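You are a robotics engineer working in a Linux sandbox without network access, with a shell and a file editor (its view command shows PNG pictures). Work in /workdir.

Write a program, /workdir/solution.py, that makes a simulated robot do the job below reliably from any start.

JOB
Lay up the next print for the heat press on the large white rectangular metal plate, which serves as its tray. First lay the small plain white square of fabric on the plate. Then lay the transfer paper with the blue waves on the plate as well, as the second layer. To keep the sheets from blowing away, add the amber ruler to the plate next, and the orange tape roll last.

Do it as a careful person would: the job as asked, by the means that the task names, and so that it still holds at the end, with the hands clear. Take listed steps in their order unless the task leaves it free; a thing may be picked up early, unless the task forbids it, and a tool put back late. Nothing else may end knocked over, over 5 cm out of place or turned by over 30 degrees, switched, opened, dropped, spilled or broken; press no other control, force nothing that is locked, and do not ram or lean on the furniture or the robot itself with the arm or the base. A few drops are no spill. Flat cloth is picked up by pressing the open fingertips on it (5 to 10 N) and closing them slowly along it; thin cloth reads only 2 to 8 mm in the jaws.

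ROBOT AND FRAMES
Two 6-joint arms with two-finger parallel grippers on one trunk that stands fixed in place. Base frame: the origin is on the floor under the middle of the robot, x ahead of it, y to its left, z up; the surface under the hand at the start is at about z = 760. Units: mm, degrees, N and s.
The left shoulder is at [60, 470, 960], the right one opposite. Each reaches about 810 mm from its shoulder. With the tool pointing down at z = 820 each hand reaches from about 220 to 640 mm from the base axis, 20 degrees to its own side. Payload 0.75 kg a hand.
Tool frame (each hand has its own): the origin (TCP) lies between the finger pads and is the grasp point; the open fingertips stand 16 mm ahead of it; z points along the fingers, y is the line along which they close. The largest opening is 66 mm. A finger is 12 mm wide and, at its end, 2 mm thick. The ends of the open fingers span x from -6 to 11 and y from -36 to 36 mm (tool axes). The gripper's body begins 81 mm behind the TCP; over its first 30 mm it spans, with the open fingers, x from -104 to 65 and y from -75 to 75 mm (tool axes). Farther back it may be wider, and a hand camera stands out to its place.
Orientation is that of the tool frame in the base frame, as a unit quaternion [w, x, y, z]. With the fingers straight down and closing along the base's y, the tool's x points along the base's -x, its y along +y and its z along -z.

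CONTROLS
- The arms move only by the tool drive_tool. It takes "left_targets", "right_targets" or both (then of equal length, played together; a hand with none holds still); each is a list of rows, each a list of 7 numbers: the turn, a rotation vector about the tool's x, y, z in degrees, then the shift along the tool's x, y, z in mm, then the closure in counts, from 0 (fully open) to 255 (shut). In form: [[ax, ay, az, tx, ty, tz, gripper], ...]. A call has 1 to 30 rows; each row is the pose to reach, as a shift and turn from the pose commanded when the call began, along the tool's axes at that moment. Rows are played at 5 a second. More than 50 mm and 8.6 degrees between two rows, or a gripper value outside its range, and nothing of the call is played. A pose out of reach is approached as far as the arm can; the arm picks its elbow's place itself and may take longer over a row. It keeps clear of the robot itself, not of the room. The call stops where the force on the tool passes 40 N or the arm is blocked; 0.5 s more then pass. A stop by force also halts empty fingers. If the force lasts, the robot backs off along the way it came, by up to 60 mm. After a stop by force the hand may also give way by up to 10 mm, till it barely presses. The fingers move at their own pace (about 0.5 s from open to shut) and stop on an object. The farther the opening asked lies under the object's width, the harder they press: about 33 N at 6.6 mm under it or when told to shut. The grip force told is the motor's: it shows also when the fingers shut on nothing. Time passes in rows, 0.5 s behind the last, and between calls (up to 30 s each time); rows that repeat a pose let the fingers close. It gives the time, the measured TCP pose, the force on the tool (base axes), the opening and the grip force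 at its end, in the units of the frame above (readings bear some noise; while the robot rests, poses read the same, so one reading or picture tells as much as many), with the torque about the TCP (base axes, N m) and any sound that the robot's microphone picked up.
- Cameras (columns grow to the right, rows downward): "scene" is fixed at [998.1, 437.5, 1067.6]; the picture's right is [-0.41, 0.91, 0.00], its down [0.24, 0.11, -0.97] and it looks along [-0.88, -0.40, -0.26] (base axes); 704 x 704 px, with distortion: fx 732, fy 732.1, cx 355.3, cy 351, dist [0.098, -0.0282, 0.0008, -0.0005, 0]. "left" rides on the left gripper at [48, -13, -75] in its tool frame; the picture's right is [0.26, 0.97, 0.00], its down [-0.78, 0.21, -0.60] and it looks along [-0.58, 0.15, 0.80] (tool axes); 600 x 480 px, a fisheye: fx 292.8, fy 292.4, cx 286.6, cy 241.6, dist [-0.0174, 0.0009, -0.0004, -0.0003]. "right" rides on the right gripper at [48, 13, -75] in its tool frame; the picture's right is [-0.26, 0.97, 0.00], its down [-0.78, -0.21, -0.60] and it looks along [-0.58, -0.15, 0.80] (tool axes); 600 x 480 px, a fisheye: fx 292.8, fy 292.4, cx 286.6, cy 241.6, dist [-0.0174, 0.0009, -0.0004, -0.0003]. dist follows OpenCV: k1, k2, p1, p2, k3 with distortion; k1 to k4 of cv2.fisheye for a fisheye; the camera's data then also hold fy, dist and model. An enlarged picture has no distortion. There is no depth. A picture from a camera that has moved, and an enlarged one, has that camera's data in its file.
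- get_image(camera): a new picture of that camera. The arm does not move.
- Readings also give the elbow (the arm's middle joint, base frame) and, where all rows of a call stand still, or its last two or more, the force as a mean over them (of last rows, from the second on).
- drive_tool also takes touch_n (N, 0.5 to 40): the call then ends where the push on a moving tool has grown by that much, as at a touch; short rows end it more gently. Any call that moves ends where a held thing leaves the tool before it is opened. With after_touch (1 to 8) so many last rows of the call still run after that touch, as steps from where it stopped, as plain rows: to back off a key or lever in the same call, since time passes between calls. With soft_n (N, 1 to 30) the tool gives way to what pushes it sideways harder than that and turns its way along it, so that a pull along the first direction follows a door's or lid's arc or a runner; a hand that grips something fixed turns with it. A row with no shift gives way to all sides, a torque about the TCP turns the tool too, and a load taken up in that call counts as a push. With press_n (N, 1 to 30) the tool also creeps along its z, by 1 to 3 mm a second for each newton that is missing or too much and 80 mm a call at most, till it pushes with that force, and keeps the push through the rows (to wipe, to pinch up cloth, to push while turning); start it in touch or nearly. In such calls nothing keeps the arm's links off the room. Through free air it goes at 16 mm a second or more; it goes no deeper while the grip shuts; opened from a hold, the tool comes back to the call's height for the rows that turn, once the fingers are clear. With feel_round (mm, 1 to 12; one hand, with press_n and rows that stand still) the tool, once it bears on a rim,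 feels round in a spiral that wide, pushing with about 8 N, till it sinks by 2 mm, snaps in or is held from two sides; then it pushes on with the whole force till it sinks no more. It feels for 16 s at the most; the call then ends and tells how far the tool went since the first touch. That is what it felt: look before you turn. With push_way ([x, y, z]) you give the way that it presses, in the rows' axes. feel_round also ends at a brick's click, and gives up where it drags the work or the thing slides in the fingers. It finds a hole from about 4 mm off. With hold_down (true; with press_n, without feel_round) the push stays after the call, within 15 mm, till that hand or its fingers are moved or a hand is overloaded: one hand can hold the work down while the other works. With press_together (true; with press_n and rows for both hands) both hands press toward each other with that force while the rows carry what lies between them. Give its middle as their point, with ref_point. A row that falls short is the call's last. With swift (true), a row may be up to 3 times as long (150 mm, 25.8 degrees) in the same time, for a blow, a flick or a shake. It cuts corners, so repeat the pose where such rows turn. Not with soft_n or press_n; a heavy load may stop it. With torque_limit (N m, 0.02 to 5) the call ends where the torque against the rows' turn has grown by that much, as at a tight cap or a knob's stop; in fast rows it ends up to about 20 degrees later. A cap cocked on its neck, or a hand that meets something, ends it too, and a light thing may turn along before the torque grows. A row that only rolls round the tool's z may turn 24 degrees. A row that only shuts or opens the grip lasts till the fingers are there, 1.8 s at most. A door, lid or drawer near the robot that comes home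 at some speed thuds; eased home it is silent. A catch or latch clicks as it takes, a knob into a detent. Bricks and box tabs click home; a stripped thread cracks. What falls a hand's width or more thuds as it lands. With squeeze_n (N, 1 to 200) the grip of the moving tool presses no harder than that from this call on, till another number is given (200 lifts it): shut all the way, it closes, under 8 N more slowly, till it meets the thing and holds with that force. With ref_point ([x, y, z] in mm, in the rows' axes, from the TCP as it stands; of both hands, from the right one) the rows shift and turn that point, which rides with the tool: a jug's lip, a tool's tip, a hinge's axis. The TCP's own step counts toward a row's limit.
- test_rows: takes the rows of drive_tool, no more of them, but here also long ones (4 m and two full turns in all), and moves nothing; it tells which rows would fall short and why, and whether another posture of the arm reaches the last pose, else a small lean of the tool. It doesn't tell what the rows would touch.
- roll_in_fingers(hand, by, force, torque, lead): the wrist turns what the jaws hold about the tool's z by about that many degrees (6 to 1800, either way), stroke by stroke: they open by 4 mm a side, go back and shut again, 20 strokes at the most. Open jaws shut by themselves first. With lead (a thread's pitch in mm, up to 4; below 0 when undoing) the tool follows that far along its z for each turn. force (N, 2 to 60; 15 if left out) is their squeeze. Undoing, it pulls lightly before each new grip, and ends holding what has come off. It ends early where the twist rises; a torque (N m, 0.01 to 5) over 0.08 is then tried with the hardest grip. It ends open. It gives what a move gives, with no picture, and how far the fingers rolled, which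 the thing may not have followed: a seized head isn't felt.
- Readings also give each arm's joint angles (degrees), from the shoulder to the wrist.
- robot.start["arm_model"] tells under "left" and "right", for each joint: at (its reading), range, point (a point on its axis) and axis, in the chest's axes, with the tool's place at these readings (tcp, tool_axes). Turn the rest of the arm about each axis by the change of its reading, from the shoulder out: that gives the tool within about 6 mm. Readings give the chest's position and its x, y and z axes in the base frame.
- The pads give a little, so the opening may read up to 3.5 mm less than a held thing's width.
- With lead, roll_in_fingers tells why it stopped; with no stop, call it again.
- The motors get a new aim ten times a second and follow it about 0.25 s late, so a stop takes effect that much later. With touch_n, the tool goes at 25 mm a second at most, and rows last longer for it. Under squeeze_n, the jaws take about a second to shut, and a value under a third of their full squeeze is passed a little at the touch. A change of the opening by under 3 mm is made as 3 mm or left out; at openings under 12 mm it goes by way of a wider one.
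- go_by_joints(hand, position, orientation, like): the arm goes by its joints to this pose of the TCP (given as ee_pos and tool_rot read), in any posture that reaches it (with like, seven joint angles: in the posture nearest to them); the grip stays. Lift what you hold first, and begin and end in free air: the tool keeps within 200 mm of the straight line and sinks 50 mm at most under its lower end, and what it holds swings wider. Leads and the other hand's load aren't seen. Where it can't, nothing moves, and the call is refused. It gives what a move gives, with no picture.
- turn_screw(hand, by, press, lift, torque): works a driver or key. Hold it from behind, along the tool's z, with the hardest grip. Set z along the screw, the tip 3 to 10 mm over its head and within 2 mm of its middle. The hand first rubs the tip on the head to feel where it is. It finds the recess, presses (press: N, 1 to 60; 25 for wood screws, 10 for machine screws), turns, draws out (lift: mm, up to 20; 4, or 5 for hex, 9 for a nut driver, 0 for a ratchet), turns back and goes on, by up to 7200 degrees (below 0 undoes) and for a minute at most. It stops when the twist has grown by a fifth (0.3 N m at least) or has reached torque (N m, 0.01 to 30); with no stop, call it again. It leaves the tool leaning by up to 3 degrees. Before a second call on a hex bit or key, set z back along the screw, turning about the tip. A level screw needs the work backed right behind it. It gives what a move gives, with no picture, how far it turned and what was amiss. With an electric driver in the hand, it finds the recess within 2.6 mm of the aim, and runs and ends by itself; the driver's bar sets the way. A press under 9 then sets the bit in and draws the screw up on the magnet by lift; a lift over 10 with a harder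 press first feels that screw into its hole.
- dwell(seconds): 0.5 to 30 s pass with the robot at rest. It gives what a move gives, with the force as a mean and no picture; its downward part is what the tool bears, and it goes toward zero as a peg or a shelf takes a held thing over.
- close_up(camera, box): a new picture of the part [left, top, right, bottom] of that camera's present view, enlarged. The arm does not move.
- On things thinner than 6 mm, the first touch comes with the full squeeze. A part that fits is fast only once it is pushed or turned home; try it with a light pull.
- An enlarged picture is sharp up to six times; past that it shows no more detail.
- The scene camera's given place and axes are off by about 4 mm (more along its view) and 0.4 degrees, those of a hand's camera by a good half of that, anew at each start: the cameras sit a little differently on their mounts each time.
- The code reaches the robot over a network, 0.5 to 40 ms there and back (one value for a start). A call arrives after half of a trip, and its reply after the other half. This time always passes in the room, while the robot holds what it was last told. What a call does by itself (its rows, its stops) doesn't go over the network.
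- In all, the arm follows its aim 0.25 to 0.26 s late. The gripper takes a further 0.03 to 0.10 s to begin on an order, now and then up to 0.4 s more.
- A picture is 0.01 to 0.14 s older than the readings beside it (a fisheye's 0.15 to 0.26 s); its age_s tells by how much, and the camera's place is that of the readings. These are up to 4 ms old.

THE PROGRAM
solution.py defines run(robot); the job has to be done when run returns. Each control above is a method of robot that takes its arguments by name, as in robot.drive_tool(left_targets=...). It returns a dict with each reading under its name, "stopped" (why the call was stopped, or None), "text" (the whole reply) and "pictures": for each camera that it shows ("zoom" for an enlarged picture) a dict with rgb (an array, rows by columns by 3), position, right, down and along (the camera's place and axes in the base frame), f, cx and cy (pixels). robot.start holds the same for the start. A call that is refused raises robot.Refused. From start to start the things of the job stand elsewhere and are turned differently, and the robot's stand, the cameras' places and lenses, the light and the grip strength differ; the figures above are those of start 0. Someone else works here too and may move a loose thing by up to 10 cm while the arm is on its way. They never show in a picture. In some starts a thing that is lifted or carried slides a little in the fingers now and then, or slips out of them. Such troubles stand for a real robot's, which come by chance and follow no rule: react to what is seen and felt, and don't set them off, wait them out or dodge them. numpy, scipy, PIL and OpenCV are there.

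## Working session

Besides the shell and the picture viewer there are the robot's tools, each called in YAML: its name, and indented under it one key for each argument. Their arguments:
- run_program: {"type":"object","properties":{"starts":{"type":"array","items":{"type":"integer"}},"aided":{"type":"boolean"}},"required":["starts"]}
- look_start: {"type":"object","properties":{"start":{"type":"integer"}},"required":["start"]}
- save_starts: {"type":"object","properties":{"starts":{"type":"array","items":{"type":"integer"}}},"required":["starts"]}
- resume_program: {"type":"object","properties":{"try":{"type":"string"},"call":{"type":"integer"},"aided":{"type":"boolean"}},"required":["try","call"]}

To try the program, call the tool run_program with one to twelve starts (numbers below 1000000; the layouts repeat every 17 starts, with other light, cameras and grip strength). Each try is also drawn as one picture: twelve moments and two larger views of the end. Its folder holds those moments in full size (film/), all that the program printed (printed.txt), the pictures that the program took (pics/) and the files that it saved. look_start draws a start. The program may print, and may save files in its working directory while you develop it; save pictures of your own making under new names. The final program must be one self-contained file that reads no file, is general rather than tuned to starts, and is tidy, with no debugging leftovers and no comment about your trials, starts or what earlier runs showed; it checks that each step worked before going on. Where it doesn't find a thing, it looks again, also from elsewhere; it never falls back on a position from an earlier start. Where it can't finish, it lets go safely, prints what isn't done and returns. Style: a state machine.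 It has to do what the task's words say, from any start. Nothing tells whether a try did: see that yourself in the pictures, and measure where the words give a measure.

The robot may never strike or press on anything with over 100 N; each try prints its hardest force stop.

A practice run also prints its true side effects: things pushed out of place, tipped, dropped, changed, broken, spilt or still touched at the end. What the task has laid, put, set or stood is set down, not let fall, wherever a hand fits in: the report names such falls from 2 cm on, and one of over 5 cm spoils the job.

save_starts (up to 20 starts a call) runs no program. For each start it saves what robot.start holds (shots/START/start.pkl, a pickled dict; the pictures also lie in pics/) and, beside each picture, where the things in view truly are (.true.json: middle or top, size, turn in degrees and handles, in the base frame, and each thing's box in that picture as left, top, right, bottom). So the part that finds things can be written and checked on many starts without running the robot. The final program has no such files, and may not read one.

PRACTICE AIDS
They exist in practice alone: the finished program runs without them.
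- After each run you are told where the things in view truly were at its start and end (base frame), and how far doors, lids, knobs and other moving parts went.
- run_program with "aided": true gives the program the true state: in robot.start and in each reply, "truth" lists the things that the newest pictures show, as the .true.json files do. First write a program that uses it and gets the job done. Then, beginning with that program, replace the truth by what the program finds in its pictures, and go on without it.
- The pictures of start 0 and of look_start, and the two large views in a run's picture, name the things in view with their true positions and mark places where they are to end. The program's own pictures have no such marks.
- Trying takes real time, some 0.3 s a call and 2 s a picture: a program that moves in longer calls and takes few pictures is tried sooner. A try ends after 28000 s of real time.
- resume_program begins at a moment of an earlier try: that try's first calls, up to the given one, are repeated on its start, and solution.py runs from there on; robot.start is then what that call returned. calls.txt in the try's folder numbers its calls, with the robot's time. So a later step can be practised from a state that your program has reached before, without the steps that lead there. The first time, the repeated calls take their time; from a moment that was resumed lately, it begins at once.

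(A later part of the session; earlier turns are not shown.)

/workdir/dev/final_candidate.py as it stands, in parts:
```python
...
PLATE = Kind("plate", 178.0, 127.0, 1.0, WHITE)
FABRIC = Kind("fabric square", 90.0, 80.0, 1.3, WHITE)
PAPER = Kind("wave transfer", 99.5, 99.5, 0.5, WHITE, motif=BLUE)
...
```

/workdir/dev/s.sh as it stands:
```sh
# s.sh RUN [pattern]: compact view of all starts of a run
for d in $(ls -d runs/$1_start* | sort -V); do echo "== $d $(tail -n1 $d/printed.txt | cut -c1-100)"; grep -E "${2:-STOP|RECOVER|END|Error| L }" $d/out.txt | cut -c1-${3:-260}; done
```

run_program:
  starts: [612,613,614,615,617,619,620,627]
  aided: true

```text
start 612: the program ran to its end; ended at 117 s after 57 calls; force stops 0; side effects: none; picture: runs/042_start612/film.png
truly, at the start (base frame, mm): blank fabric patch middle [440.0, -140.0, 761.0], its own corners [[397.0, -98.0, 761.0], [403.0, -188.0, 761.0], [483.0, -182.0, 761.0], [477.0, -92.0, 761.0]], 100% lying open; blank photo plate middle [339.0, 118.0, 761.0], turned 104.0 degrees; wave transfer middle [320.0, -140.0, 760.0], its own corners [[275.0, -86.0, 760.0], [266.0, -185.0, 760.0], [365.0, -194.0, 760.0], [374.0, -95.0, 760.0]], 100% lying open; amber ruler middle [454.0, 289.0, 761.0], turned 92.0 degrees; heat tape roll middle [335.0, 309.0, 766.0], turned -4.0 degrees; flower transfer middle [570.0, 420.0, 760.0], its own corners [[515.0, 464.0, 760.0], [526.0, 365.0, 760.0], [625.0, 376.0, 760.0], [614.0, 475.0, 760.0]], 100% lying open; lint roller middle [523.0, 204.0, 786.0], turned -86.0 degrees; sticky roll middle [526.0, 150.0, 786.0], turned to 0.0 degrees (shut 0.0, open 360.0)
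truly, at the end (base frame, mm): blank fabric patch middle [340.0, 119.0, 762.0], its own corners [[291.0, 153.0, 762.0], [312.0, 66.0, 762.0], [390.0, 85.0, 762.0], [368.0, 172.0, 762.0]], 100% lying open; blank photo plate middle [339.0, 118.0, 761.0], turned 104.0 degrees; wave transfer middle [320.0, -140.0, 760.0], its own corners [[275.0, -86.0, 760.0], [266.0, -185.0, 760.0], [365.0, -194.0, 760.0], [374.0, -95.0, 760.0]], 100% lying open; amber ruler middle [454.0, 289.0, 761.0], turned 92.0 degrees; heat tape roll middle [335.0, 309.0, 766.0], turned -4.0 degrees; sticky roll middle [526.0, 150.0, 786.0], turned to 0.0 degrees (shut 0.0, open 360.0); lint roller middle [523.0, 204.0, 786.0], turned -86.0 degrees; flower transfer middle [570.0, 420.0, 760.0], its own corners [[515.0, 464.0, 760.0], [526.0, 365.0, 760.0], [625.0, 376.0, 760.0], [614.0, 475.0, 760.0]], 100% lying open
truly, parts that move: sticky roll turns from 0 (shut) to 360 (open) degrees: 0 at the start, 0 to 0 on the way, 0 at the end
Not done: wave transfer, ruler, tape roll

start 613: the program ran to its end; ended at 144 s after 72 calls; force stops 0; side effects: none; picture: runs/042_start613/film.png
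truly, at the start (base frame, mm): blank fabric patch middle [490.0, -40.0, 761.0], its own corners [[447.0, 2.0, 761.0], [453.0, -88.0, 761.0], [533.0, -82.0, 761.0], [527.0, 8.0, 761.0]], 100% lying open; blank photo plate middle [401.0, 129.0, 761.0], turned 114.0 degrees; wave transfer middle [370.0, -40.0, 760.0], its own corners [[325.0, 14.0, 760.0], [316.0, -86.0, 760.0], [415.0, -94.0, 760.0], [424.0, 5.0, 760.0]], 100% lying open; amber ruler middle [435.0, 509.0, 761.0], turned -166.0 degrees; heat tape roll middle [356.0, 376.0, 766.0], turned -86.0 degrees; lint roller middle [573.0, 322.0, 786.0], turned -86.0 degrees; sticky roll middle [576.0, 268.0, 786.0], turned to 0.0 degrees (shut 0.0, open 360.0); flower transfer middle [620.0, 520.0, 760.0], its own corners [[565.0, 564.0, 760.0], [576.0, 465.0, 760.0], [675.0, 475.0, 760.0], [665.0, 575.0, 760.0]], 100% lying open
truly, at the end (base frame, mm): blank fabric patch middle [402.0, 128.0, 762.0], its own corners [[347.0, 153.0, 762.0], [384.0, 71.0, 762.0], [457.0, 104.0, 762.0], [420.0, 185.0, 762.0]], 100% lying open; blank photo plate middle [401.0, 129.0, 761.0], turned 114.0 degrees; wave transfer middle [370.0, -40.0, 760.0], its own corners [[325.0, 14.0, 760.0], [316.0, -86.0, 760.0], [415.0, -94.0, 760.0], [424.0, 5.0, 760.0]], 100% lying open; amber ruler middle [435.0, 509.0, 761.0], turned -166.0 degrees; heat tape roll middle [356.0, 376.0, 766.0], turned -86.0 degrees; sticky roll middle [576.0, 268.0, 786.0], turned to 0.0 degrees (shut 0.0, open 360.0); lint roller middle [573.0, 322.0, 786.0], turned -86.0 degrees
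truly, parts that move: sticky roll turns from 0 (shut) to 360 (open) degrees: 0 at the start, 0 to 0 on the way, 0 at the end
Not done: wave transfer, ruler, tape roll

start 614: the program ran to its end; ended at 153 s after 76 calls; force stops 0; side effects: none; picture: runs/042_start614/film.png
truly, at the start (base frame, mm): blank fabric patch middle [490.0, -90.0, 761.0], its own corners [[447.0, -48.0, 761.0], [453.0, -138.0, 761.0], [533.0, -132.0, 761.0], [527.0, -42.0, 761.0]], 100% lying open; blank photo plate middle [512.0, 50.0, 761.0], turned -90.0 degrees; wave transfer middle [370.0, -90.0, 760.0], its own corners [[325.0, -36.0, 760.0], [316.0, -135.0, 760.0], [415.0, -144.0, 760.0], [424.0, -45.0, 760.0]], 100% lying open; amber ruler middle [582.0, 220.0, 761.0], turned -90.0 degrees; heat tape roll middle [489.0, 180.0, 766.0], turned 37.0 degrees; lint roller middle [685.0, 110.0, 786.0], turned -86.0 degrees; sticky roll middle [688.0, 56.0, 786.0], turned to 0.0 degrees (shut 0.0, open 360.0)
truly, at the end (base frame, mm): blank fabric patch middle [512.0, 54.0, 762.0], its own corners [[458.0, 80.0, 762.0], [492.0, -3.0, 762.0], [566.0, 28.0, 762.0], [531.0, 110.0, 762.0]], 100% lying open; blank photo plate middle [512.0, 50.0, 761.0], turned -90.0 degrees; wave transfer middle [370.0, -90.0, 760.0], its own corners [[325.0, -36.0, 760.0], [316.0, -135.0, 760.0], [415.0, -144.0, 760.0], [424.0, -45.0, 760.0]], 100% lying open; amber ruler middle [582.0, 220.0, 761.0], turned -90.0 degrees; heat tape roll middle [489.0, 180.0, 766.0], turned 37.0 degrees; sticky roll middle [688.0, 56.0, 786.0], turned to 0.0 degrees (shut 0.0, open 360.0); lint roller middle [685.0, 110.0, 786.0], turned -86.0 degrees; flower transfer middle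 [620.0, 470.0, 760.0], its own corners [[565.0, 514.0, 760.0], [576.0, 415.0, 760.0], [675.0, 426.0, 760.0], [664.0, 525.0, 760.0]], 100% lying open
truly, parts that move: sticky roll turns from 0 (shut) to 360 (open) degrees: 0 at the start, 0 to 0 on the way, 0 at the end
Not done: wave transfer, ruler, tape roll

start 615: the program ran to its end; ended at 117 s after 60 calls; force stops 0; side effects: none; picture: runs/042_start615/film.png
truly, at the start (base frame, mm): blank fabric patch middle [490.0, -40.0, 761.0], its own corners [[447.0, 2.0, 761.0], [453.0, -88.0, 761.0], [533.0, -82.0, 761.0], [527.0, 8.0, 761.0]], 100% lying open; blank photo plate middle [346.0, 215.0, 761.0], turned -11.0 degrees; wave transfer middle [370.0, -40.0, 760.0], its own corners [[325.0, 14.0, 760.0], [316.0, -85.0, 760.0], [415.0, -94.0, 760.0], [424.0, 5.0, 760.0]], 100% lying open; amber ruler middle [438.0, 559.0, 761.0], turned -124.0 degrees; heat tape roll middle [332.0, 423.0, 766.0], turned -46.0 degrees; lint roller middle [573.0, 329.0, 786.0], turned -86.0 degrees; sticky roll middle [576.0, 275.0, 786.0], turned to 0.0 degrees (shut 0.0, open 360.0); flower transfer middle [620.0, 520.0, 760.0], its own corners [[565.0, 564.0, 760.0], [576.0, 465.0, 760.0], [675.0, 476.0, 760.0], [664.0, 575.0, 760.0]], 100% lying open
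truly, at the end (base frame, mm): blank fabric patch middle [349.0, 212.0, 762.0], its own corners [[299.0, 180.0, 762.0], [386.0, 165.0, 762.0], [400.0, 244.0, 762.0], [311.0, 258.0, 762.0]], 100% lying open; blank photo plate middle [346.0, 215.0, 761.0], turned -11.0 degrees; wave transfer middle [370.0, -40.0, 760.0], its own corners [[325.0, 14.0, 760.0], [316.0, -85.0, 760.0], [415.0, -94.0, 760.0], [424.0, 5.0, 760.0]], 100% lying open; amber ruler middle [438.0, 559.0, 761.0], turned -124.0 degrees; heat tape roll middle [332.0, 423.0, 766.0], turned -46.0 degrees; sticky roll middle [576.0, 275.0, 786.0], turned to 0.0 degrees (shut 0.0, open 360.0); lint roller middle [573.0, 329.0, 786.0], turned -86.0 degrees; flower transfer middle [620.0, 520.0, 760.0], its own corners [[565.0, 564.0, 760.0], [576.0, 465.0, 760.0], [675.0, 476.0, 760.0], [664.0, 575.0, 760.0]], 100% lying open
truly, parts that move: sticky roll turns from 0 (shut) to 360 (open) degrees: 0 at the start, 0 to 0 on the way, 0 at the end
Not done: wave transfer, ruler, tape roll

start 617: the program ran to its end; ended at 128 s after 59 calls; force stops 0; side effects: none; picture: runs/042_start617/film.png
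truly, at the start (base frame, mm): blank fabric patch middle [490.0, -40.0, 761.0], its own corners [[447.0, 2.0, 761.0], [453.0, -88.0, 761.0], [533.0, -82.0, 761.0], [527.0, 8.0, 761.0]], 100% lying open; blank photo plate middle [389.0, 114.0, 761.0], turned 82.0 degrees; wave transfer middle [370.0, -40.0, 760.0], its own corners [[325.0, 14.0, 760.0], [316.0, -86.0, 760.0], [415.0, -94.0, 760.0], [424.0, 5.0, 760.0]], 100% lying open; amber ruler middle [440.0, 492.0, 761.0], turned -42.0 degrees; heat tape roll middle [395.0, 283.0, 766.0], turned -12.0 degrees; lint roller middle [573.0, 247.0, 786.0], turned -86.0 degrees; sticky roll middle [576.0, 193.0, 786.0], turned to 0.0 degrees (shut 0.0, open 360.0); flower transfer middle [620.0, 520.0, 760.0], its own corners [[565.0, 564.0, 760.0], [576.0, 465.0, 760.0], [675.0, 475.0, 760.0], [665.0, 575.0, 760.0]], 100% lying open
truly, at the end (base frame, mm): blank fabric patch middle [377.0, 124.0, 762.0], its own corners [[352.0, 71.0, 762.0], [433.0, 104.0, 762.0], [402.0, 177.0, 762.0], [320.0, 143.0, 762.0]], 100% lying open; blank photo plate middle [389.0, 114.0, 761.0], turned 82.0 degrees; wave transfer middle [370.0, -40.0, 760.0], its own corners [[325.0, 14.0, 760.0], [316.0, -86.0, 760.0], [415.0, -94.0, 760.0], [424.0, 5.0, 760.0]], 100% lying open; amber ruler middle [440.0, 492.0, 761.0], turned -42.0 degrees; heat tape roll middle [395.0, 283.0, 766.0], turned -12.0 degrees; sticky roll middle [576.0, 193.0, 786.0], turned to 0.0 degrees (shut 0.0, open 360.0); lint roller middle [573.0, 247.0, 786.0], turned -86.0 degrees
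truly, parts that move: sticky roll turns from 0 (shut) to 360 (open) degrees: 0 at the start, 0 to 0 on the way, 0 at the end
Not done: wave transfer, ruler, tape roll

start 619: the program ran to its end; ended at 104 s after 58 calls; force stops 0; side effects: none; picture: runs/042_start619/film.png
truly, at the start (base frame, mm): blank fabric patch middle [440.0, -40.0, 761.0], its own corners [[397.0, 2.0, 761.0], [403.0, -88.0, 761.0], [483.0, -82.0, 761.0], [477.0, 8.0, 761.0]], 100% lying open; blank photo plate middle [385.0, 150.0, 761.0], turned 74.0 degrees; wave transfer middle [320.0, -40.0, 760.0], its own corners [[275.0, 14.0, 760.0], [266.0, -85.0, 760.0], [365.0, -94.0, 760.0], [374.0, 5.0, 760.0]], 100% lying open; amber ruler middle [437.0, 456.0, 761.0], turned -33.0 degrees; heat tape roll middle [254.0, 387.0, 766.0], turned -177.0 degrees; lint roller middle [523.0, 225.0, 786.0], turned -86.0 degrees; flower transfer middle [570.0, 520.0, 760.0], its own corners [[515.0, 564.0, 760.0], [526.0, 465.0, 760.0], [625.0, 476.0, 760.0], [614.0, 575.0, 760.0]], 100% lying open; sticky roll middle [526.0, 171.0, 786.0], turned to 0.0 degrees (shut 0.0, open 360.0)
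truly, at the end (base frame, mm): blank fabric patch middle [383.0, 151.0, 762.0], its own corners [[358.0, 205.0, 762.0], [333.0, 119.0, 762.0], [409.0, 97.0, 762.0], [434.0, 182.0, 762.0]], 100% lying open; blank photo plate middle [385.0, 151.0, 761.0], turned 74.0 degrees; wave transfer middle [320.0, -40.0, 760.0], its own corners [[275.0, 14.0, 760.0], [266.0, -85.0, 760.0], [365.0, -94.0, 760.0], [374.0, 5.0, 760.0]], 100% lying open; amber ruler middle [437.0, 456.0, 761.0], turned -33.0 degrees; heat tape roll middle [254.0, 387.0, 766.0], turned -177.0 degrees; sticky roll middle [526.0, 171.0, 786.0], turned to 0.0 degrees (shut 0.0, open 360.0); lint roller middle [523.0, 225.0, 786.0], turned -86.0 degrees
truly, parts that move: sticky roll turns from 0 (shut) to 360 (open) degrees: 0 at the start, 0 to 0 on the way, 0 at the end
Not done: wave transfer, ruler, tape roll

start 620: the program ran to its end; ended at 173 s after 94 calls; force stops 0; side effects: none; picture: runs/042_start620/film.png
truly, at the start (base frame, mm): blank fabric patch middle [440.0, -90.0, 761.0], its own corners [[397.0, -48.0, 761.0], [403.0, -138.0, 761.0], [483.0, -132.0, 761.0], [477.0, -42.0, 761.0]], 100% lying open; blank photo plate middle [431.0, 50.0, 761.0], turned -90.0 degrees; wave transfer middle [320.0, -90.0, 760.0], its own corners [[275.0, -36.0, 760.0], [266.0, -136.0, 760.0], [365.0, -144.0, 760.0], [374.0, -45.0, 760.0]], 100% lying open; amber ruler middle [501.0, 220.0, 761.0], turned -90.0 degrees; heat tape roll middle [362.0, 201.0, 766.0], turned 175.0 degrees; lint roller middle [604.0, 110.0, 786.0], turned -86.0 degrees; flower transfer middle [570.0, 470.0, 760.0], its own corners [[515.0, 514.0, 760.0], [526.0, 415.0, 760.0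], [625.0, 425.0, 760.0], [615.0, 525.0, 760.0]], 100% lying open; sticky roll middle [607.0, 56.0, 786.0], turned to 0.0 degrees (shut 0.0, open 360.0)
truly, at the end (base frame, mm): blank fabric patch middle [432.0, 41.0, 762.0], its own corners [[383.0, 76.0, 762.0], [403.0, -12.0, 762.0], [481.0, 7.0, 762.0], [460.0, 94.0, 762.0]], 100% lying open; blank photo plate middle [431.0, 50.0, 761.0], turned -90.0 degrees; wave transfer middle [320.0, -90.0, 760.0], its own corners [[275.0, -36.0, 760.0], [266.0, -136.0, 760.0], [365.0, -144.0, 760.0], [374.0, -45.0, 760.0]], 100% lying open; amber ruler middle [501.0, 220.0, 761.0], turned -90.0 degrees; heat tape roll middle [362.0, 201.0, 766.0], turned 175.0 degrees; sticky roll middle [607.0, 56.0, 786.0], turned to 0.0 degrees (shut 0.0, open 360.0); lint roller middle [604.0, 110.0, 786.0], turned -86.0 degrees; flower transfer middle [570.0, 470.0, 760.0], its own corners [[515.0, 514.0, 760.0], [526.0, 415.0, 760.0], [625.0, 425.0, 760.0], [615.0, 525.0, 760.0]], 100% lying open
truly, parts that move: sticky roll turns from 0 (shut) to 360 (open) degrees: 0 at the start, 0 to 0 on the way, 0 at the end
Not done: wave transfer, ruler, tape roll

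start 627: the program ran to its end; ended at 114 s after 59 calls; force stops 0; side effects: none; picture: runs/042_start627/film.png
truly, at the start (base frame, mm): blank fabric patch middle [440.0, -140.0, 761.0], its own corners [[397.0, -98.0, 761.0], [403.0, -188.0, 761.0], [483.0, -182.0, 761.0], [477.0, -92.0, 761.0]], 100% lying open; blank photo plate middle [320.0, 19.0, 761.0], turned 163.0 degrees; wave transfer middle [320.0, -140.0, 760.0], its own corners [[275.0, -86.0, 760.0], [266.0, -185.0, 760.0], [365.0, -194.0, 760.0], [374.0, -95.0, 760.0]], 100% lying open; amber ruler middle [447.0, 232.0, 761.0], turned -178.0 degrees; heat tape roll middle [250.0, 270.0, 766.0], turned -6.0 degrees; lint roller middle [523.0, 112.0, 786.0], turned -86.0 degrees; sticky roll middle [526.0, 58.0, 786.0], turned to 0.0 degrees (shut 0.0, open 360.0); flower transfer middle [570.0, 420.0, 760.0], its own corners [[515.0, 464.0, 760.0], [526.0, 365.0, 760.0], [625.0, 376.0, 760.0], [614.0, 475.0, 760.0]], 100% lying open
truly, at the end (base frame, mm): blank fabric patch middle [322.0, 23.0, 762.0], its own corners [[268.0, -4.0, 762.0], [354.0, -27.0, 762.0], [375.0, 50.0, 762.0], [289.0, 72.0, 763.0]], 100% lying open; blank photo plate middle [320.0, 19.0, 761.0], turned 162.0 degrees; wave transfer middle [320.0, -140.0, 760.0], its own corners [[275.0, -86.0, 760.0], [266.0, -185.0, 760.0], [365.0, -194.0, 760.0], [374.0, -95.0, 760.0]], 100% lying open; amber ruler middle [447.0, 232.0, 761.0], turned -178.0 degrees; heat tape roll middle [250.0, 270.0, 766.0], turned -6.0 degrees; sticky roll middle [526.0, 58.0, 786.0], turned to 0.0 degrees (shut 0.0, open 360.0); lint roller middle [523.0, 112.0, 786.0], turned -86.0 degrees; flower transfer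 middle [570.0, 420.0, 760.0], its own corners [[515.0, 464.0, 760.0], [526.0, 365.0, 760.0], [625.0, 376.0, 760.0], [614.0, 475.0, 760.0]], 100% lying open
truly, parts that move: sticky roll turns from 0 (shut) to 360 (open) degrees: 0 at the start, 0 to 0 on the way, 0 at the end
Not done: wave transfer, ruler, tape roll
```

```bash
cd /workdir; sh dev/s.sh 042 "DROPPED|STOP|Error| T fab|-> APPROACH|RECAL" 175 | sed 's/Not done.*//; s/ cz \[[^]]*\]//g; s/PLAN -> APPROACH//; s/fabric square//'
```

```text
== runs/042_start612 
  5  LAY  right T grip [-23.0, 0.0] y90 o28 lean 20/25 berth [0.0, 0.0, -24.0] tw -44/16 st 461/556 cost 28.1
 23 DROPPED 0.45
 31       T fab -92 135 y20 open 1.00 top 5 => sound 0 known True [92.0, -136.0, -71.0] 90x80
 31  LAY  left T grip [-23.0, 0.0] y90 o28 lean 10/10 berth [0.0, 0.0, 270.0] tw 85/69 st 582/416 cost 11.7
 57       T fab -1 -1 y-0 open 1.00 top 4 => sound 1 
== runs/042_start613 
  5  LAY  right T grip [-23.0, 0.0] y90 o28 lean 30/40 berth [0.0, 0.0, 294.0] tw -50/-16 st 547/558 cost 19.9
 24 DROPPED 0.7
 32       T fab -25 71 y18 open 1.00 top 5 => sound 0 known True [24.0, -71.0, -74.0] 90x80
 32  LAY  left T grip [-23.0, 0.0] y90 o28 lean 0/0 berth [0.0, 0.0, 270.0] tw 84/67 st 539/470 cost 2.2
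 36  LAY  left T grip [-23.0, 0.0] y90 o28 lean 0/0 berth [0.0, 0.0, 270.0] tw 84/67 st 539/471 cost 2.3
 41 APPROACH -> RECALIBRATE 
 45 RECALIBRATE -> PLAN 
 45  LAY  left T grip [-23.0, 0.0] y90 o28 lean 0/0 berth [0.0, 0.0, 270.0] tw 84/68 st 539/472 cost 2.5
 72       T fab -1 1 y0 open 1.00 top 5 => sound 1 
== runs/042_start614 
  5  LAY  right T grip [-23.0, 0.0] y90 o28 lean 30/45 berth [0.0, 0.0, 294.0] tw -46/-33 st 512/568 cost 21.2
 24 DROPPED 0.7
 31       T fab 5 -47 y14 open 1.00 top 5 => sound 0 known True [9.0, -51.0, 15.0] 90x80
 31  LAY  left T grip [0.0, 18.0] y0 o28 lean 40/20 berth [0.0, 0.0, 0.0] tw 71/46 st 588/557 cost 39.9
 36  LAY  right T grip [0.0, 18.0] y0 o28 lean 35/35 berth [0.0, 0.0, 24.0] tw -38/-31 st 569/589 cost 34.9
 43 APPROACH -> RECALIBRATE 
 47 RECALIBRATE -> PLAN 
 47  LAY  right T grip [0.0, 18.0] y0 o28 lean 35/35 berth [0.0, 0.0, 24.0] tw -38/-31 st 569/589 cost 38.0
 76       T fab -0 4 y23 open 1.00 top 6 => sound 1 
== runs/042_start615 
  5  LAY  left T grip [-23.0, 0.0] y90 o28 lean 35/30 berth [0.0, 0.0, 270.0] tw 61/133 st 585/438 cost 26.2
 23 DROPPED 0.2
 30       T fab -138 -187 y25 open 1.00 top 4 => sound 0 known True [-139.0, -188.0, -155.0] 90x80
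 30  LAY  left T grip [-23.0, 0.0] y90 o28 lean 20/15 berth [0.0, 0.0, 270.0] tw 62/128 st 563/404 cost 13.0
 60       T fab -3 -4 y2 open 1.00 top 6 => sound 1 
== runs/042_start617 
  5  LAY  right T grip [-23.0, 0.0] y90 o28 lean 30/35 berth [0.0, 0.0, -12.0] tw -49/10 st 544/540 cost 24.4
 24 DROPPED 0.2
 31       T fab -119 89 y-42 open 1.00 top 6 => sound 0 known True [119.0, -90.0, -42.0] 90x80
 31  LAY  right T grip [-23.0, 0.0] y90 o28 lean 30/35 berth [0.0, 0.0, 0.0] tw -11/25 st 543/547 cost 15.9
 59       T fab 13 -8 y30 open 1.00 top 6 => sound 1 
== runs/042_start619 
  6  LAY  left T grip [-23.0, 0.0] y90 o28 lean 25/20 berth [0.0, 0.0, 270.0] tw 64/32 st 570/380 cost 18.1
 23 DROPPED 0.45
 30       T fab -53 105 y10 open 1.00 top 5 => sound 0 known True [52.0, -105.0, -84.0] 90x80
 30  LAY  left T grip [-23.0, 0.0] y90 o28 lean 0/0 berth [0.0, 0.0, 270.0] tw 40/27 st 539/444 cost 3.8
 58       T fab 1 1 y-0 open 1.00 top 5 => sound 1 
== runs/042_start620 
  5  LAY  right T grip [-23.0, 0.0] y90 o28 lean 25/35 berth [0.0, 0.0, 282.0] tw -49/-51 st 493/570 cost 13.0
 25 DROPPED 0.2
 32       T fab 11 -92 y23 open 1.00 top 5 => sound 0 known True [12.0, -92.0, -70.0] 90x80
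 32  LAY  right T grip [-23.0, 0.0] y90 o28 lean 25/35 berth [0.0, 0.0, 282.0] tw -34/-51 st 510/569 cost 12.7
 36  LAY  right T grip [-23.0, 0.0] y90 o28 lean 25/35 berth [0.0, 0.0, 282.0] tw -34/-51 st 510/569 cost 12.7
 41 APPROACH -> RECALIBRATE 
 45 RECALIBRATE -> PLAN 
 45  LAY  right T grip [-23.0, 0.0] y90 o28 lean 25/35 berth [0.0, 0.0, 282.0] tw -34/-51 st 510/569 cost 12.6
 64       T fab 11 -86 y18 open 1.00 top 4 => sound 0 known True [12.0, -87.0, -70.0] 90x80
 64  LAY  right T grip [-23.0, 0.0] y90 o28 lean 25/35 berth [0.0, 0.0, 282.0] tw -34/-51 st 514/568 cost 12.6
 94       T fab 1 -9 y13 open 1.00 top 4 => sound 1 
== runs/042_start627 
  5  LAY  right T grip [-23.0, 0.0] y90 o28 lean 5/5 berth [0.0, 0.0, 270.0] tw -40/9 st 502/530 cost 7.9
 23 DROPPED 0.2
 30       T fab 69 141 y15 open 1.00 top 4 => sound 0 known True [-69.0, -143.0, -164.0] 90x80
 30  LAY  right T grip [-23.0, 0.0] y90 o28 lean 10/10 berth [0.0, 0.0, 270.0] tw -51/9 st 530/516 cost 9.9
 59       T fab -4 0 y3 open 1.00 top 5 => sound 1 
```

```bash
cd /workdir && cat dev/build.sh && wc -l src/*.py && cat src/10_base.py src/20_arm.py
```

```text
cd /workdir; cat src/[1-6]*.py "$@" > solution.py; python -m py_compile solution.py && rm -rf __pycache__
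  152 src/10_base.py
  249 src/20_arm.py
  316 src/30_vision.py
  207 src/40_table.py
  336 src/50_plan.py
  318 src/60_job.py
 1578 total
import copy
import math
from collections import Counter
from dataclasses import dataclass, replace
from enum import Enum, auto

import cv2
import numpy as np
from scipy.ndimage import map_coordinates

TABLE_Z = 760.0
TIP = 16.0                      # fingertips ahead of the TCP
FULL_OPEN = 66.0
UP = np.array([0.0, 0.0, 1.0])


# ---------------------------------------------------------------- geometry

def turn(rotvec_deg):
    return cv2.Rodrigues(np.radians(np.asarray(rotvec_deg, float)))[0]


def rotvec(matrix):
    return np.degrees(cv2.Rodrigues(np.ascontiguousarray(matrix))[0].ravel())


def from_quaternion(quaternion):
    w, x, y, z = np.asarray(quaternion, float) / np.linalg.norm(quaternion)
    return np.array([[1 - 2 * (y * y + z * z), 2 * (x * y - w * z), 2 * (x * z + w * y)],
                     [2 * (x * y + w * z), 1 - 2 * (x * x + z * z), 2 * (y * z - w * x)],
                     [2 * (x * z - w * y), 2 * (y * z + w * x), 1 - 2 * (x * x + y * y)]])


def nearest_rotation(matrix):
    u, _, v = np.linalg.svd(matrix)
    return u @ v


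def heading(degrees):
    return np.array([math.cos(math.radians(degrees)), math.sin(math.radians(degrees))])


def bearing(vector):
    return math.degrees(math.atan2(vector[1], vector[0]))


def wrap(degrees, period=360.0):
    return (degrees + period / 2) % period - period / 2


def spin(points, degrees):
    c, s = heading(degrees)
    return np.asarray(points, float) @ np.array([[c, s], [-s, c]])


@dataclass(frozen=True)
class Pose:
    """Where the fingertips are, and how the hand stands over them.

    With all angles zero the fingers point down and close along the base's y.
    `yaw` turns the hand about the vertical, `lean` tips the fingers forward
    about their closing line, and `roll` raises the finger on the tool's +y side.
    """
    x: float
    y: float
    height: float               # of the fingertips' lowest corner over the table
    yaw: float
    lean: float = 0.0
    roll: float = 0.0

    @property
    def xy(self):
        return np.array([self.x, self.y])

    @property
    def axes(self):
        return (turn([0, 0, self.yaw]) @ turn([self.roll, 0, 0]) @ turn([0, -self.lean, 0])
                @ np.diag([-1.0, 1.0, -1.0]))

    @property
    def tcp(self):
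        corner = 6.0 * abs(math.sin(math.radians(self.lean)))
        return np.array([self.x, self.y, TABLE_Z + self.height + corner]) - TIP * self.axes[:, 2]

    @staticmethod
    def of(tcp, axes):
        yaw = bearing(axes[:, 1]) - 90.0
        roll = math.degrees(math.asin(axes[2, 1]))
        local = turn([-roll, 0, 0]) @ turn([0, 0, -yaw]) @ axes
        lean = math.degrees(math.atan2(-local[2, 0], -local[0, 0]))
        tip = tcp + TIP * axes[:, 2]
        corner = 6.0 * abs(math.sin(math.radians(lean)))
        return Pose(tip[0], tip[1], tip[2] - TABLE_Z - corner, yaw, lean, roll)

    def at(self, height):
        return replace(self, height=height)

    def backed(self, height):
        """The pose from which the fingers, going along their own line, come to this spot of the table."""
        return self.at(height).shifted(-height * math.tan(math.radians(self.lean)) * heading(self.yaw))

    def shifted(self, shift):
        return replace(self, x=self.x + shift[0], y=self.y + shift[1])


class Belief:
    """A Kalman filter over named groups of unknowns: the robot's errors and the things' places."""

    def __init__(self):
        self.mean, self.covariance = np.zeros(0), np.zeros((0, 0))
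        self.slices = {}

    def __getitem__(self, key):
        return self.mean[self.slices[key]]

    def reset(self, key, sigmas, mean=0.0):
        if key not in self.slices:
            self.slices[key] = slice(len(self.mean), len(self.mean) + len(sigmas))
            self.mean = np.pad(self.mean, (0, len(sigmas)))
            self.covariance = np.pad(self.covariance, (0, len(sigmas)))
        self.fade(key, sigmas, 0.0)
        self.mean[self.slices[key]] = mean

    def fade(self, key, sigmas, kept):
        """Keep only a share of what is known of a group; the rest is new noise."""
        part = self.slices[key]
        self.mean[part] *= kept
        self.covariance[part, :] *= kept
        self.covariance[:, part] *= kept
        self.loosen(key, np.asarray(sigmas) * math.sqrt(1.0 - kept ** 2))

    def loosen(self, key, sigmas):
        part = self.slices[key]
        self.covariance[part, part] += np.diag(np.square(sigmas))

    def link(self, blocks):
        """The matrix that maps all unknowns to a few quantities, from its blocks for each group."""
        matrix = np.zeros((len(next(iter(blocks.values()))), len(self.mean)))
        for key, block in blocks.items():
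            matrix[:, self.slices[key]] = block
        return matrix

    def spread(self, link):
        return link @ self.covariance @ link.T

    def update(self, link, change, covariance):
        """Take over a new estimate of the linked quantities."""
        before = self.spread(link)
        gain = np.linalg.solve(before, link @ self.covariance).T
        self.mean = self.mean + gain @ change
        self.covariance = self.covariance - gain @ (before - covariance) @ gain.T
        self.covariance = (self.covariance + self.covariance.T) / 2


# ---------------------------------------------------------------- arms

class Arm:
    """One arm: its kinematics, its learnt errors and closed-loop moves."""

    JOINTS = [0, 1, 3, 4, 5, 6]
    REACH = 590.0                                   # shoulder to wrist
    OFFSET_SIGMAS = [0.8, 0.6, 1.2, 2.2, 2.4, 2.4]  # true joint angles less their readings
    TRIM_SIGMAS = [1.0, 1.0, 0.7, 0.12, 0.12, 0.15]  # shift and turn that the offsets leave over
    MOUNT_SIGMAS = [2.0] * 3 + [0.22] * 3           # shift and turn of the camera on the hand

    def __init__(self, robot, side, belief):
        self.robot, self.side, self.belief = robot, side, belief
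        self.sign = 1.0 if side == "left" else -1.0
        self.reading = robot.start
        model = robot.start["arm_model"][side]
        chest = np.array(robot.start["chest position"], float)
        axis = np.array(model["axis"], float)[self.JOINTS]
        self.axis = axis / np.linalg.norm(axis, axis=1)[:, None]
        self.point = np.array(model["point"], float)[self.JOINTS] + chest
        self.rest = np.array(model["at"], float)[self.JOINTS]
        self.rest_tcp = np.array(model["tcp"], float) + chest
        self.rest_axes = nearest_rotation(np.array(model["tool_axes"], float).T)
        self.shoulder = self.point[1]
        self.hand_length = np.linalg.norm(self.rest_tcp - self.point[4])
        self.slack = np.zeros(6)                    # where each joint stands in its play, -1 to 1
        self.opening = FULL_OPEN                    # the opening asked of the fingers
        self.load = self.grip = None                # what they hold, and how
        self.forget_errors()

    def forget_errors(self):
        self.belief.reset((self.side, "offsets"), self.OFFSET_SIGMAS)
        self.belief.reset((self.side, "trim"), self.TRIM_SIGMAS)
        self.belief.reset((self.side, "mount"), self.MOUNT_SIGMAS)

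    # -- kinematics

    def forward(self, angles):
        """The TCP, the tool's axes, and their shift and turn per degree of each joint."""
        rotation, shift = np.eye(3), np.zeros(3)
        axes, points = [], []
        for axis, point, angle in zip(self.axis, self.point, angles - self.rest):
            axes.append(rotation @ axis)
            points.append(rotation @ point + shift)
            step = turn(axis * angle)
            shift = shift + rotation @ (point - step @ point)
            rotation = rotation @ step
        tcp = rotation @ self.rest_tcp + shift
        axes = np.array(axes)
        jacobian = np.vstack([np.radians(np.cross(axes, tcp - np.array(points))).T, axes.T])
        return tcp, rotation @ self.rest_axes, jacobian

    def inverse(self, tcp, axes, angles):
        for _ in range(10):
            now, now_axes, jacobian = self.forward(angles)
            miss = np.r_[tcp - now, rotvec(axes @ now_axes.T)]
            if np.abs(miss).max() < 0.01:
                break
            step = np.linalg.solve(jacobian.T @ jacobian + 1e-3 * np.eye(6), jacobian.T @ miss)
            angles = angles + step / max(1.0, np.abs(step).max() / 10.0)
        return angles

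    def play(self, tcp):
        """How many degrees each joint stays behind its aim."""
        span = np.linalg.norm((tcp - self.shoulder)[:2])
        return np.array([0.15, 0.35 + 0.0016 * span, 0.4, 0.15, 0.2, 0.18])

    def sag(self, tcp):
        """How many degrees each joint gives way under the arm's weight."""
        span = np.linalg.norm((tcp - self.shoulder)[:2])
        return np.array([0.0, 0.003 * (span - 230.0), 0.0, 0.0, 0.0, 0.0])

    def aim(self, angles, tcp, slack):
        """The TCP and axes to command, for the joints to stand at these angles and so far into their play."""
        return self.forward(angles + self.play(tcp) * slack - self.sag(tcp))[:2]

    def wrist(self, pose):
        return pose.tcp - self.hand_length * pose.axes[:, 2]

    def stretch(self, pose):
        return np.linalg.norm(self.wrist(pose) - self.shoulder)

    def twist(self, pose):
        return wrap(pose.yaw - bearing(self.wrist(pose) - self.shoulder))

    def reaches(self, pose):
        span = np.linalg.norm((self.wrist(pose) - self.shoulder)[:2])
        return span > 200.0 and self.stretch(pose) <= self.REACH and abs(self.twist(pose)) < 140.0

    def between(self, start, end, share, curved=False):
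        """The pose part of the way along a move; the wrist runs straight, so it stays in reach.

        A curved way bends as the hand turns, so that the same side of the hand keeps leading.
        """
        def mix(a, b):
            return a + share * (b - a)
        wrist = mix(self.wrist(start), self.wrist(end))
        yaw = bearing(wrist - self.shoulder) + mix(self.twist(start), self.twist(end))
        pose = Pose(0.0, 0.0, mix(start.height, end.height), yaw,
                    mix(start.lean, end.lean), mix(start.roll, end.roll))
        bulge = spin(end.xy - start.xy, -90.0) * math.radians(wrap(end.yaw - start.yaw)) / 2 if curved else 0.0
        return pose.shifted((wrist - self.wrist(pose))[:2] + share * (1.0 - share) * bulge)

    # -- readings

    def read(self, name):
        return self.reading[f"{self.side}_{name}"]

    @property
    def angles(self):
        return np.array(self.read("joint angles"), float)[self.JOINTS]

    @property
    def true_angles(self):
        return self.angles + self.belief[self.side, "offsets"]

    @property
    def width(self):
        return self.read("width")

    def as_read(self):
        return np.array(self.read("ee_pos"), float), from_quaternion(self.read("tool_rot"))

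    def tool(self):
        """The best estimate of the true TCP and tool axes."""
        tcp, axes = self.as_read()
        read_tcp, read_axes, _ = self.forward(self.angles)
        true_tcp, true_axes, _ = self.forward(self.true_angles)
        trim = self.belief[self.side, "trim"]
        return tcp + true_tcp - read_tcp + trim[:3], turn(trim[3:]) @ true_axes @ read_axes.T @ axes

    @property
    def pose(self):
        return Pose.of(*self.tool())

    # -- moves

    def drive(self, rows, **options):
        before = self.angles
        rows = [[float(value) for value in row] for row in rows]
        self.reading = self.robot.drive_tool(**{f"{self.side}_targets": rows}, **options)
        kept = math.exp(-np.abs(self.angles - before).sum() / 80.0)
        self.belief.fade((self.side, "trim"), self.TRIM_SIGMAS, kept)
        return self.reading["stopped"]

    @staticmethod
    def counts(opening):
        return 255.0 * min(max(1.0 - opening / FULL_OPEN, 0.0), 1.0)

    def follow(self, poses, opening=None):
        """Play a row for each pose, with every joint's play taken up. Returns why it stopped.

        With `opening`, the fingers go to that width on the way.
        """
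        openings = np.full(len(poses), self.opening)
        if opening is not None:
            openings, self.opening = np.linspace(self.width, opening, len(poses) + 1)[1:], opening
        tcp, axes = self.tool()
        offsets = self.belief[self.side, "offsets"]
        angles, slack, rows = self.angles, self.slack, []
        model_tcp, model_axes, _ = self.forward(angles + offsets)
        origin, origin_axes = self.aim(angles, tcp, slack)
        for pose, width in zip(poses, openings):
            goal = self.inverse(model_tcp + pose.tcp - tcp, pose.axes @ axes.T @ model_axes,
                                angles + offsets) - offsets
            step = goal - angles
            slack = slack + (np.sign(step) - slack) * np.clip(np.abs(step) / 0.08 - 0.2, 0.0, 1.0)
            angles = goal
            aim, aim_axes = self.aim(angles, pose.tcp, slack)
            row = np.r_[rotvec(origin_axes.T @ aim_axes), origin_axes.T @ (aim - origin), self.counts(width)]
            last = rows[-1] if rows else np.r_[np.zeros(6), row[6]]
            parts = math.ceil(max(np.linalg.norm((row - last)[:3]) / 8.0,
                                  np.linalg.norm((row - last)[3:6]) / 48.0, 0.1))
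            rows += [last + (row - last) * k / parts for k in range(1, parts + 1)]
        stopped = self.drive((rows + [rows[-1]] * 2)[:30])
        tcp = self.tool()[0]
        if stopped or len(rows) > 30:
            slack, angles = self.sag(tcp) / self.play(tcp), self.angles
        self.slack = np.clip(slack + (angles - self.angles) / self.play(tcp), -1.0, 1.0)
        return stopped

    def move(self, goal, pace=30.0, within=None, curved=False):
        """Ease to a pose at up to `pace` mm a row; with `within` (mm, degrees), correct till that near."""
        corrections, retries = 3 if within else 0, 4
        for _ in range(12):
            start = self.pose
            sweep = max(abs(self.twist(goal) - self.twist(start)), abs(wrap(goal.yaw - start.yaw)))
            rows = max(np.linalg.norm(goal.tcp - start.tcp) / pace,
                       math.hypot(sweep, goal.lean - start.lean) / min(7.0, pace / 3.0))
            part = min(1.0, 14.0 / max(rows, 1.0))
            count = math.ceil(rows * part * math.pi / 2) + 1
            shares = part * (1.0 - np.cos(np.pi * np.arange(1, count + 1) / count)) / 2
            stopped = self.follow([self.between(start, goal, share, curved) for share in shares])
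            if stopped:
                # Near full stretch the joints' friction alone can read as the force that stops a call.
                retries -= 1
                if retries < 0 or "force" not in stopped or self.stretch(self.pose) < 550.0:
                    return stopped
            if stopped or part < 1.0:
                continue
            if not corrections or self.near(goal, *within):
                break
            corrections -= 1
        return None

    def near(self, goal, distance, angle):
        pose = self.pose
        return (np.linalg.norm(pose.xy - goal.xy) <= distance
                and abs(pose.height - goal.height) <= 1.5 * distance
                and abs(pose.roll - goal.roll) <= angle and abs(wrap(pose.yaw - goal.yaw)) <= 4 * angle)

    # -- contact

    def press(self, force, opening=None, rows=8, roll=0.0, slide=(0.0, 0.0)):
        """Bear on what lies under the fingertips, while they go to a new opening or slide over the table."""
        start, axes = self.opening, self.tool()[1]
        self.opening = start if opening is None else opening
        tilt = roll * axes.T @ np.r_[heading(self.pose.yaw), 0.0]
        shift = self.as_read()[1].T @ np.r_[slide, 0.0]
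        shares = np.r_[np.linspace(0.0, 1.0, rows + 1)[1:], 1.0, 1.0]
        stopped = self.drive([[*tilt, *(share * shift), self.counts(start + share * (self.opening - start))]
                              for share in shares],
                             ref_point=[0.0, 0.0, TIP], press_n=force, push_way=(-axes[2]).tolist())
        self.slack[1:3] = 0.5 if stopped else 1.0 + force / 8.0
        return stopped

    def note_touch(self, height):
        """Learn from the fingertips resting on something of this height."""
        lever = np.r_[UP, np.radians(np.cross(TIP * self.tool()[1][:, 2], UP))][None]
        link = self.belief.link({(self.side, "offsets"): lever @ self.forward(self.true_angles)[2],
                                 (self.side, "trim"): lever})
        noise = 0.5 ** 2
        after = 1.0 / (1.0 / self.belief.spread(link) + 1.0 / noise)
        self.belief.update(link, after[0] / noise * (height - self.pose.height), after)

    def set_fingers(self, opening):
        self.opening = opening
        return self.drive([[0.0] * 6 + [self.counts(opening)]] * 4)

    def ease(self):
        """Take the push off the fingertips and leave them where they are."""
        tcp = self.tool()[0]
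        origin, origin_axes = self.aim(self.angles, tcp, self.slack)
        aim, aim_axes = self.aim(self.angles, tcp, 0.0)
        row = np.r_[rotvec(origin_axes.T @ aim_axes), origin_axes.T @ (aim - origin), self.counts(self.opening)]
        self.slack = np.zeros(6)
        return self.drive([row] * 3)
```

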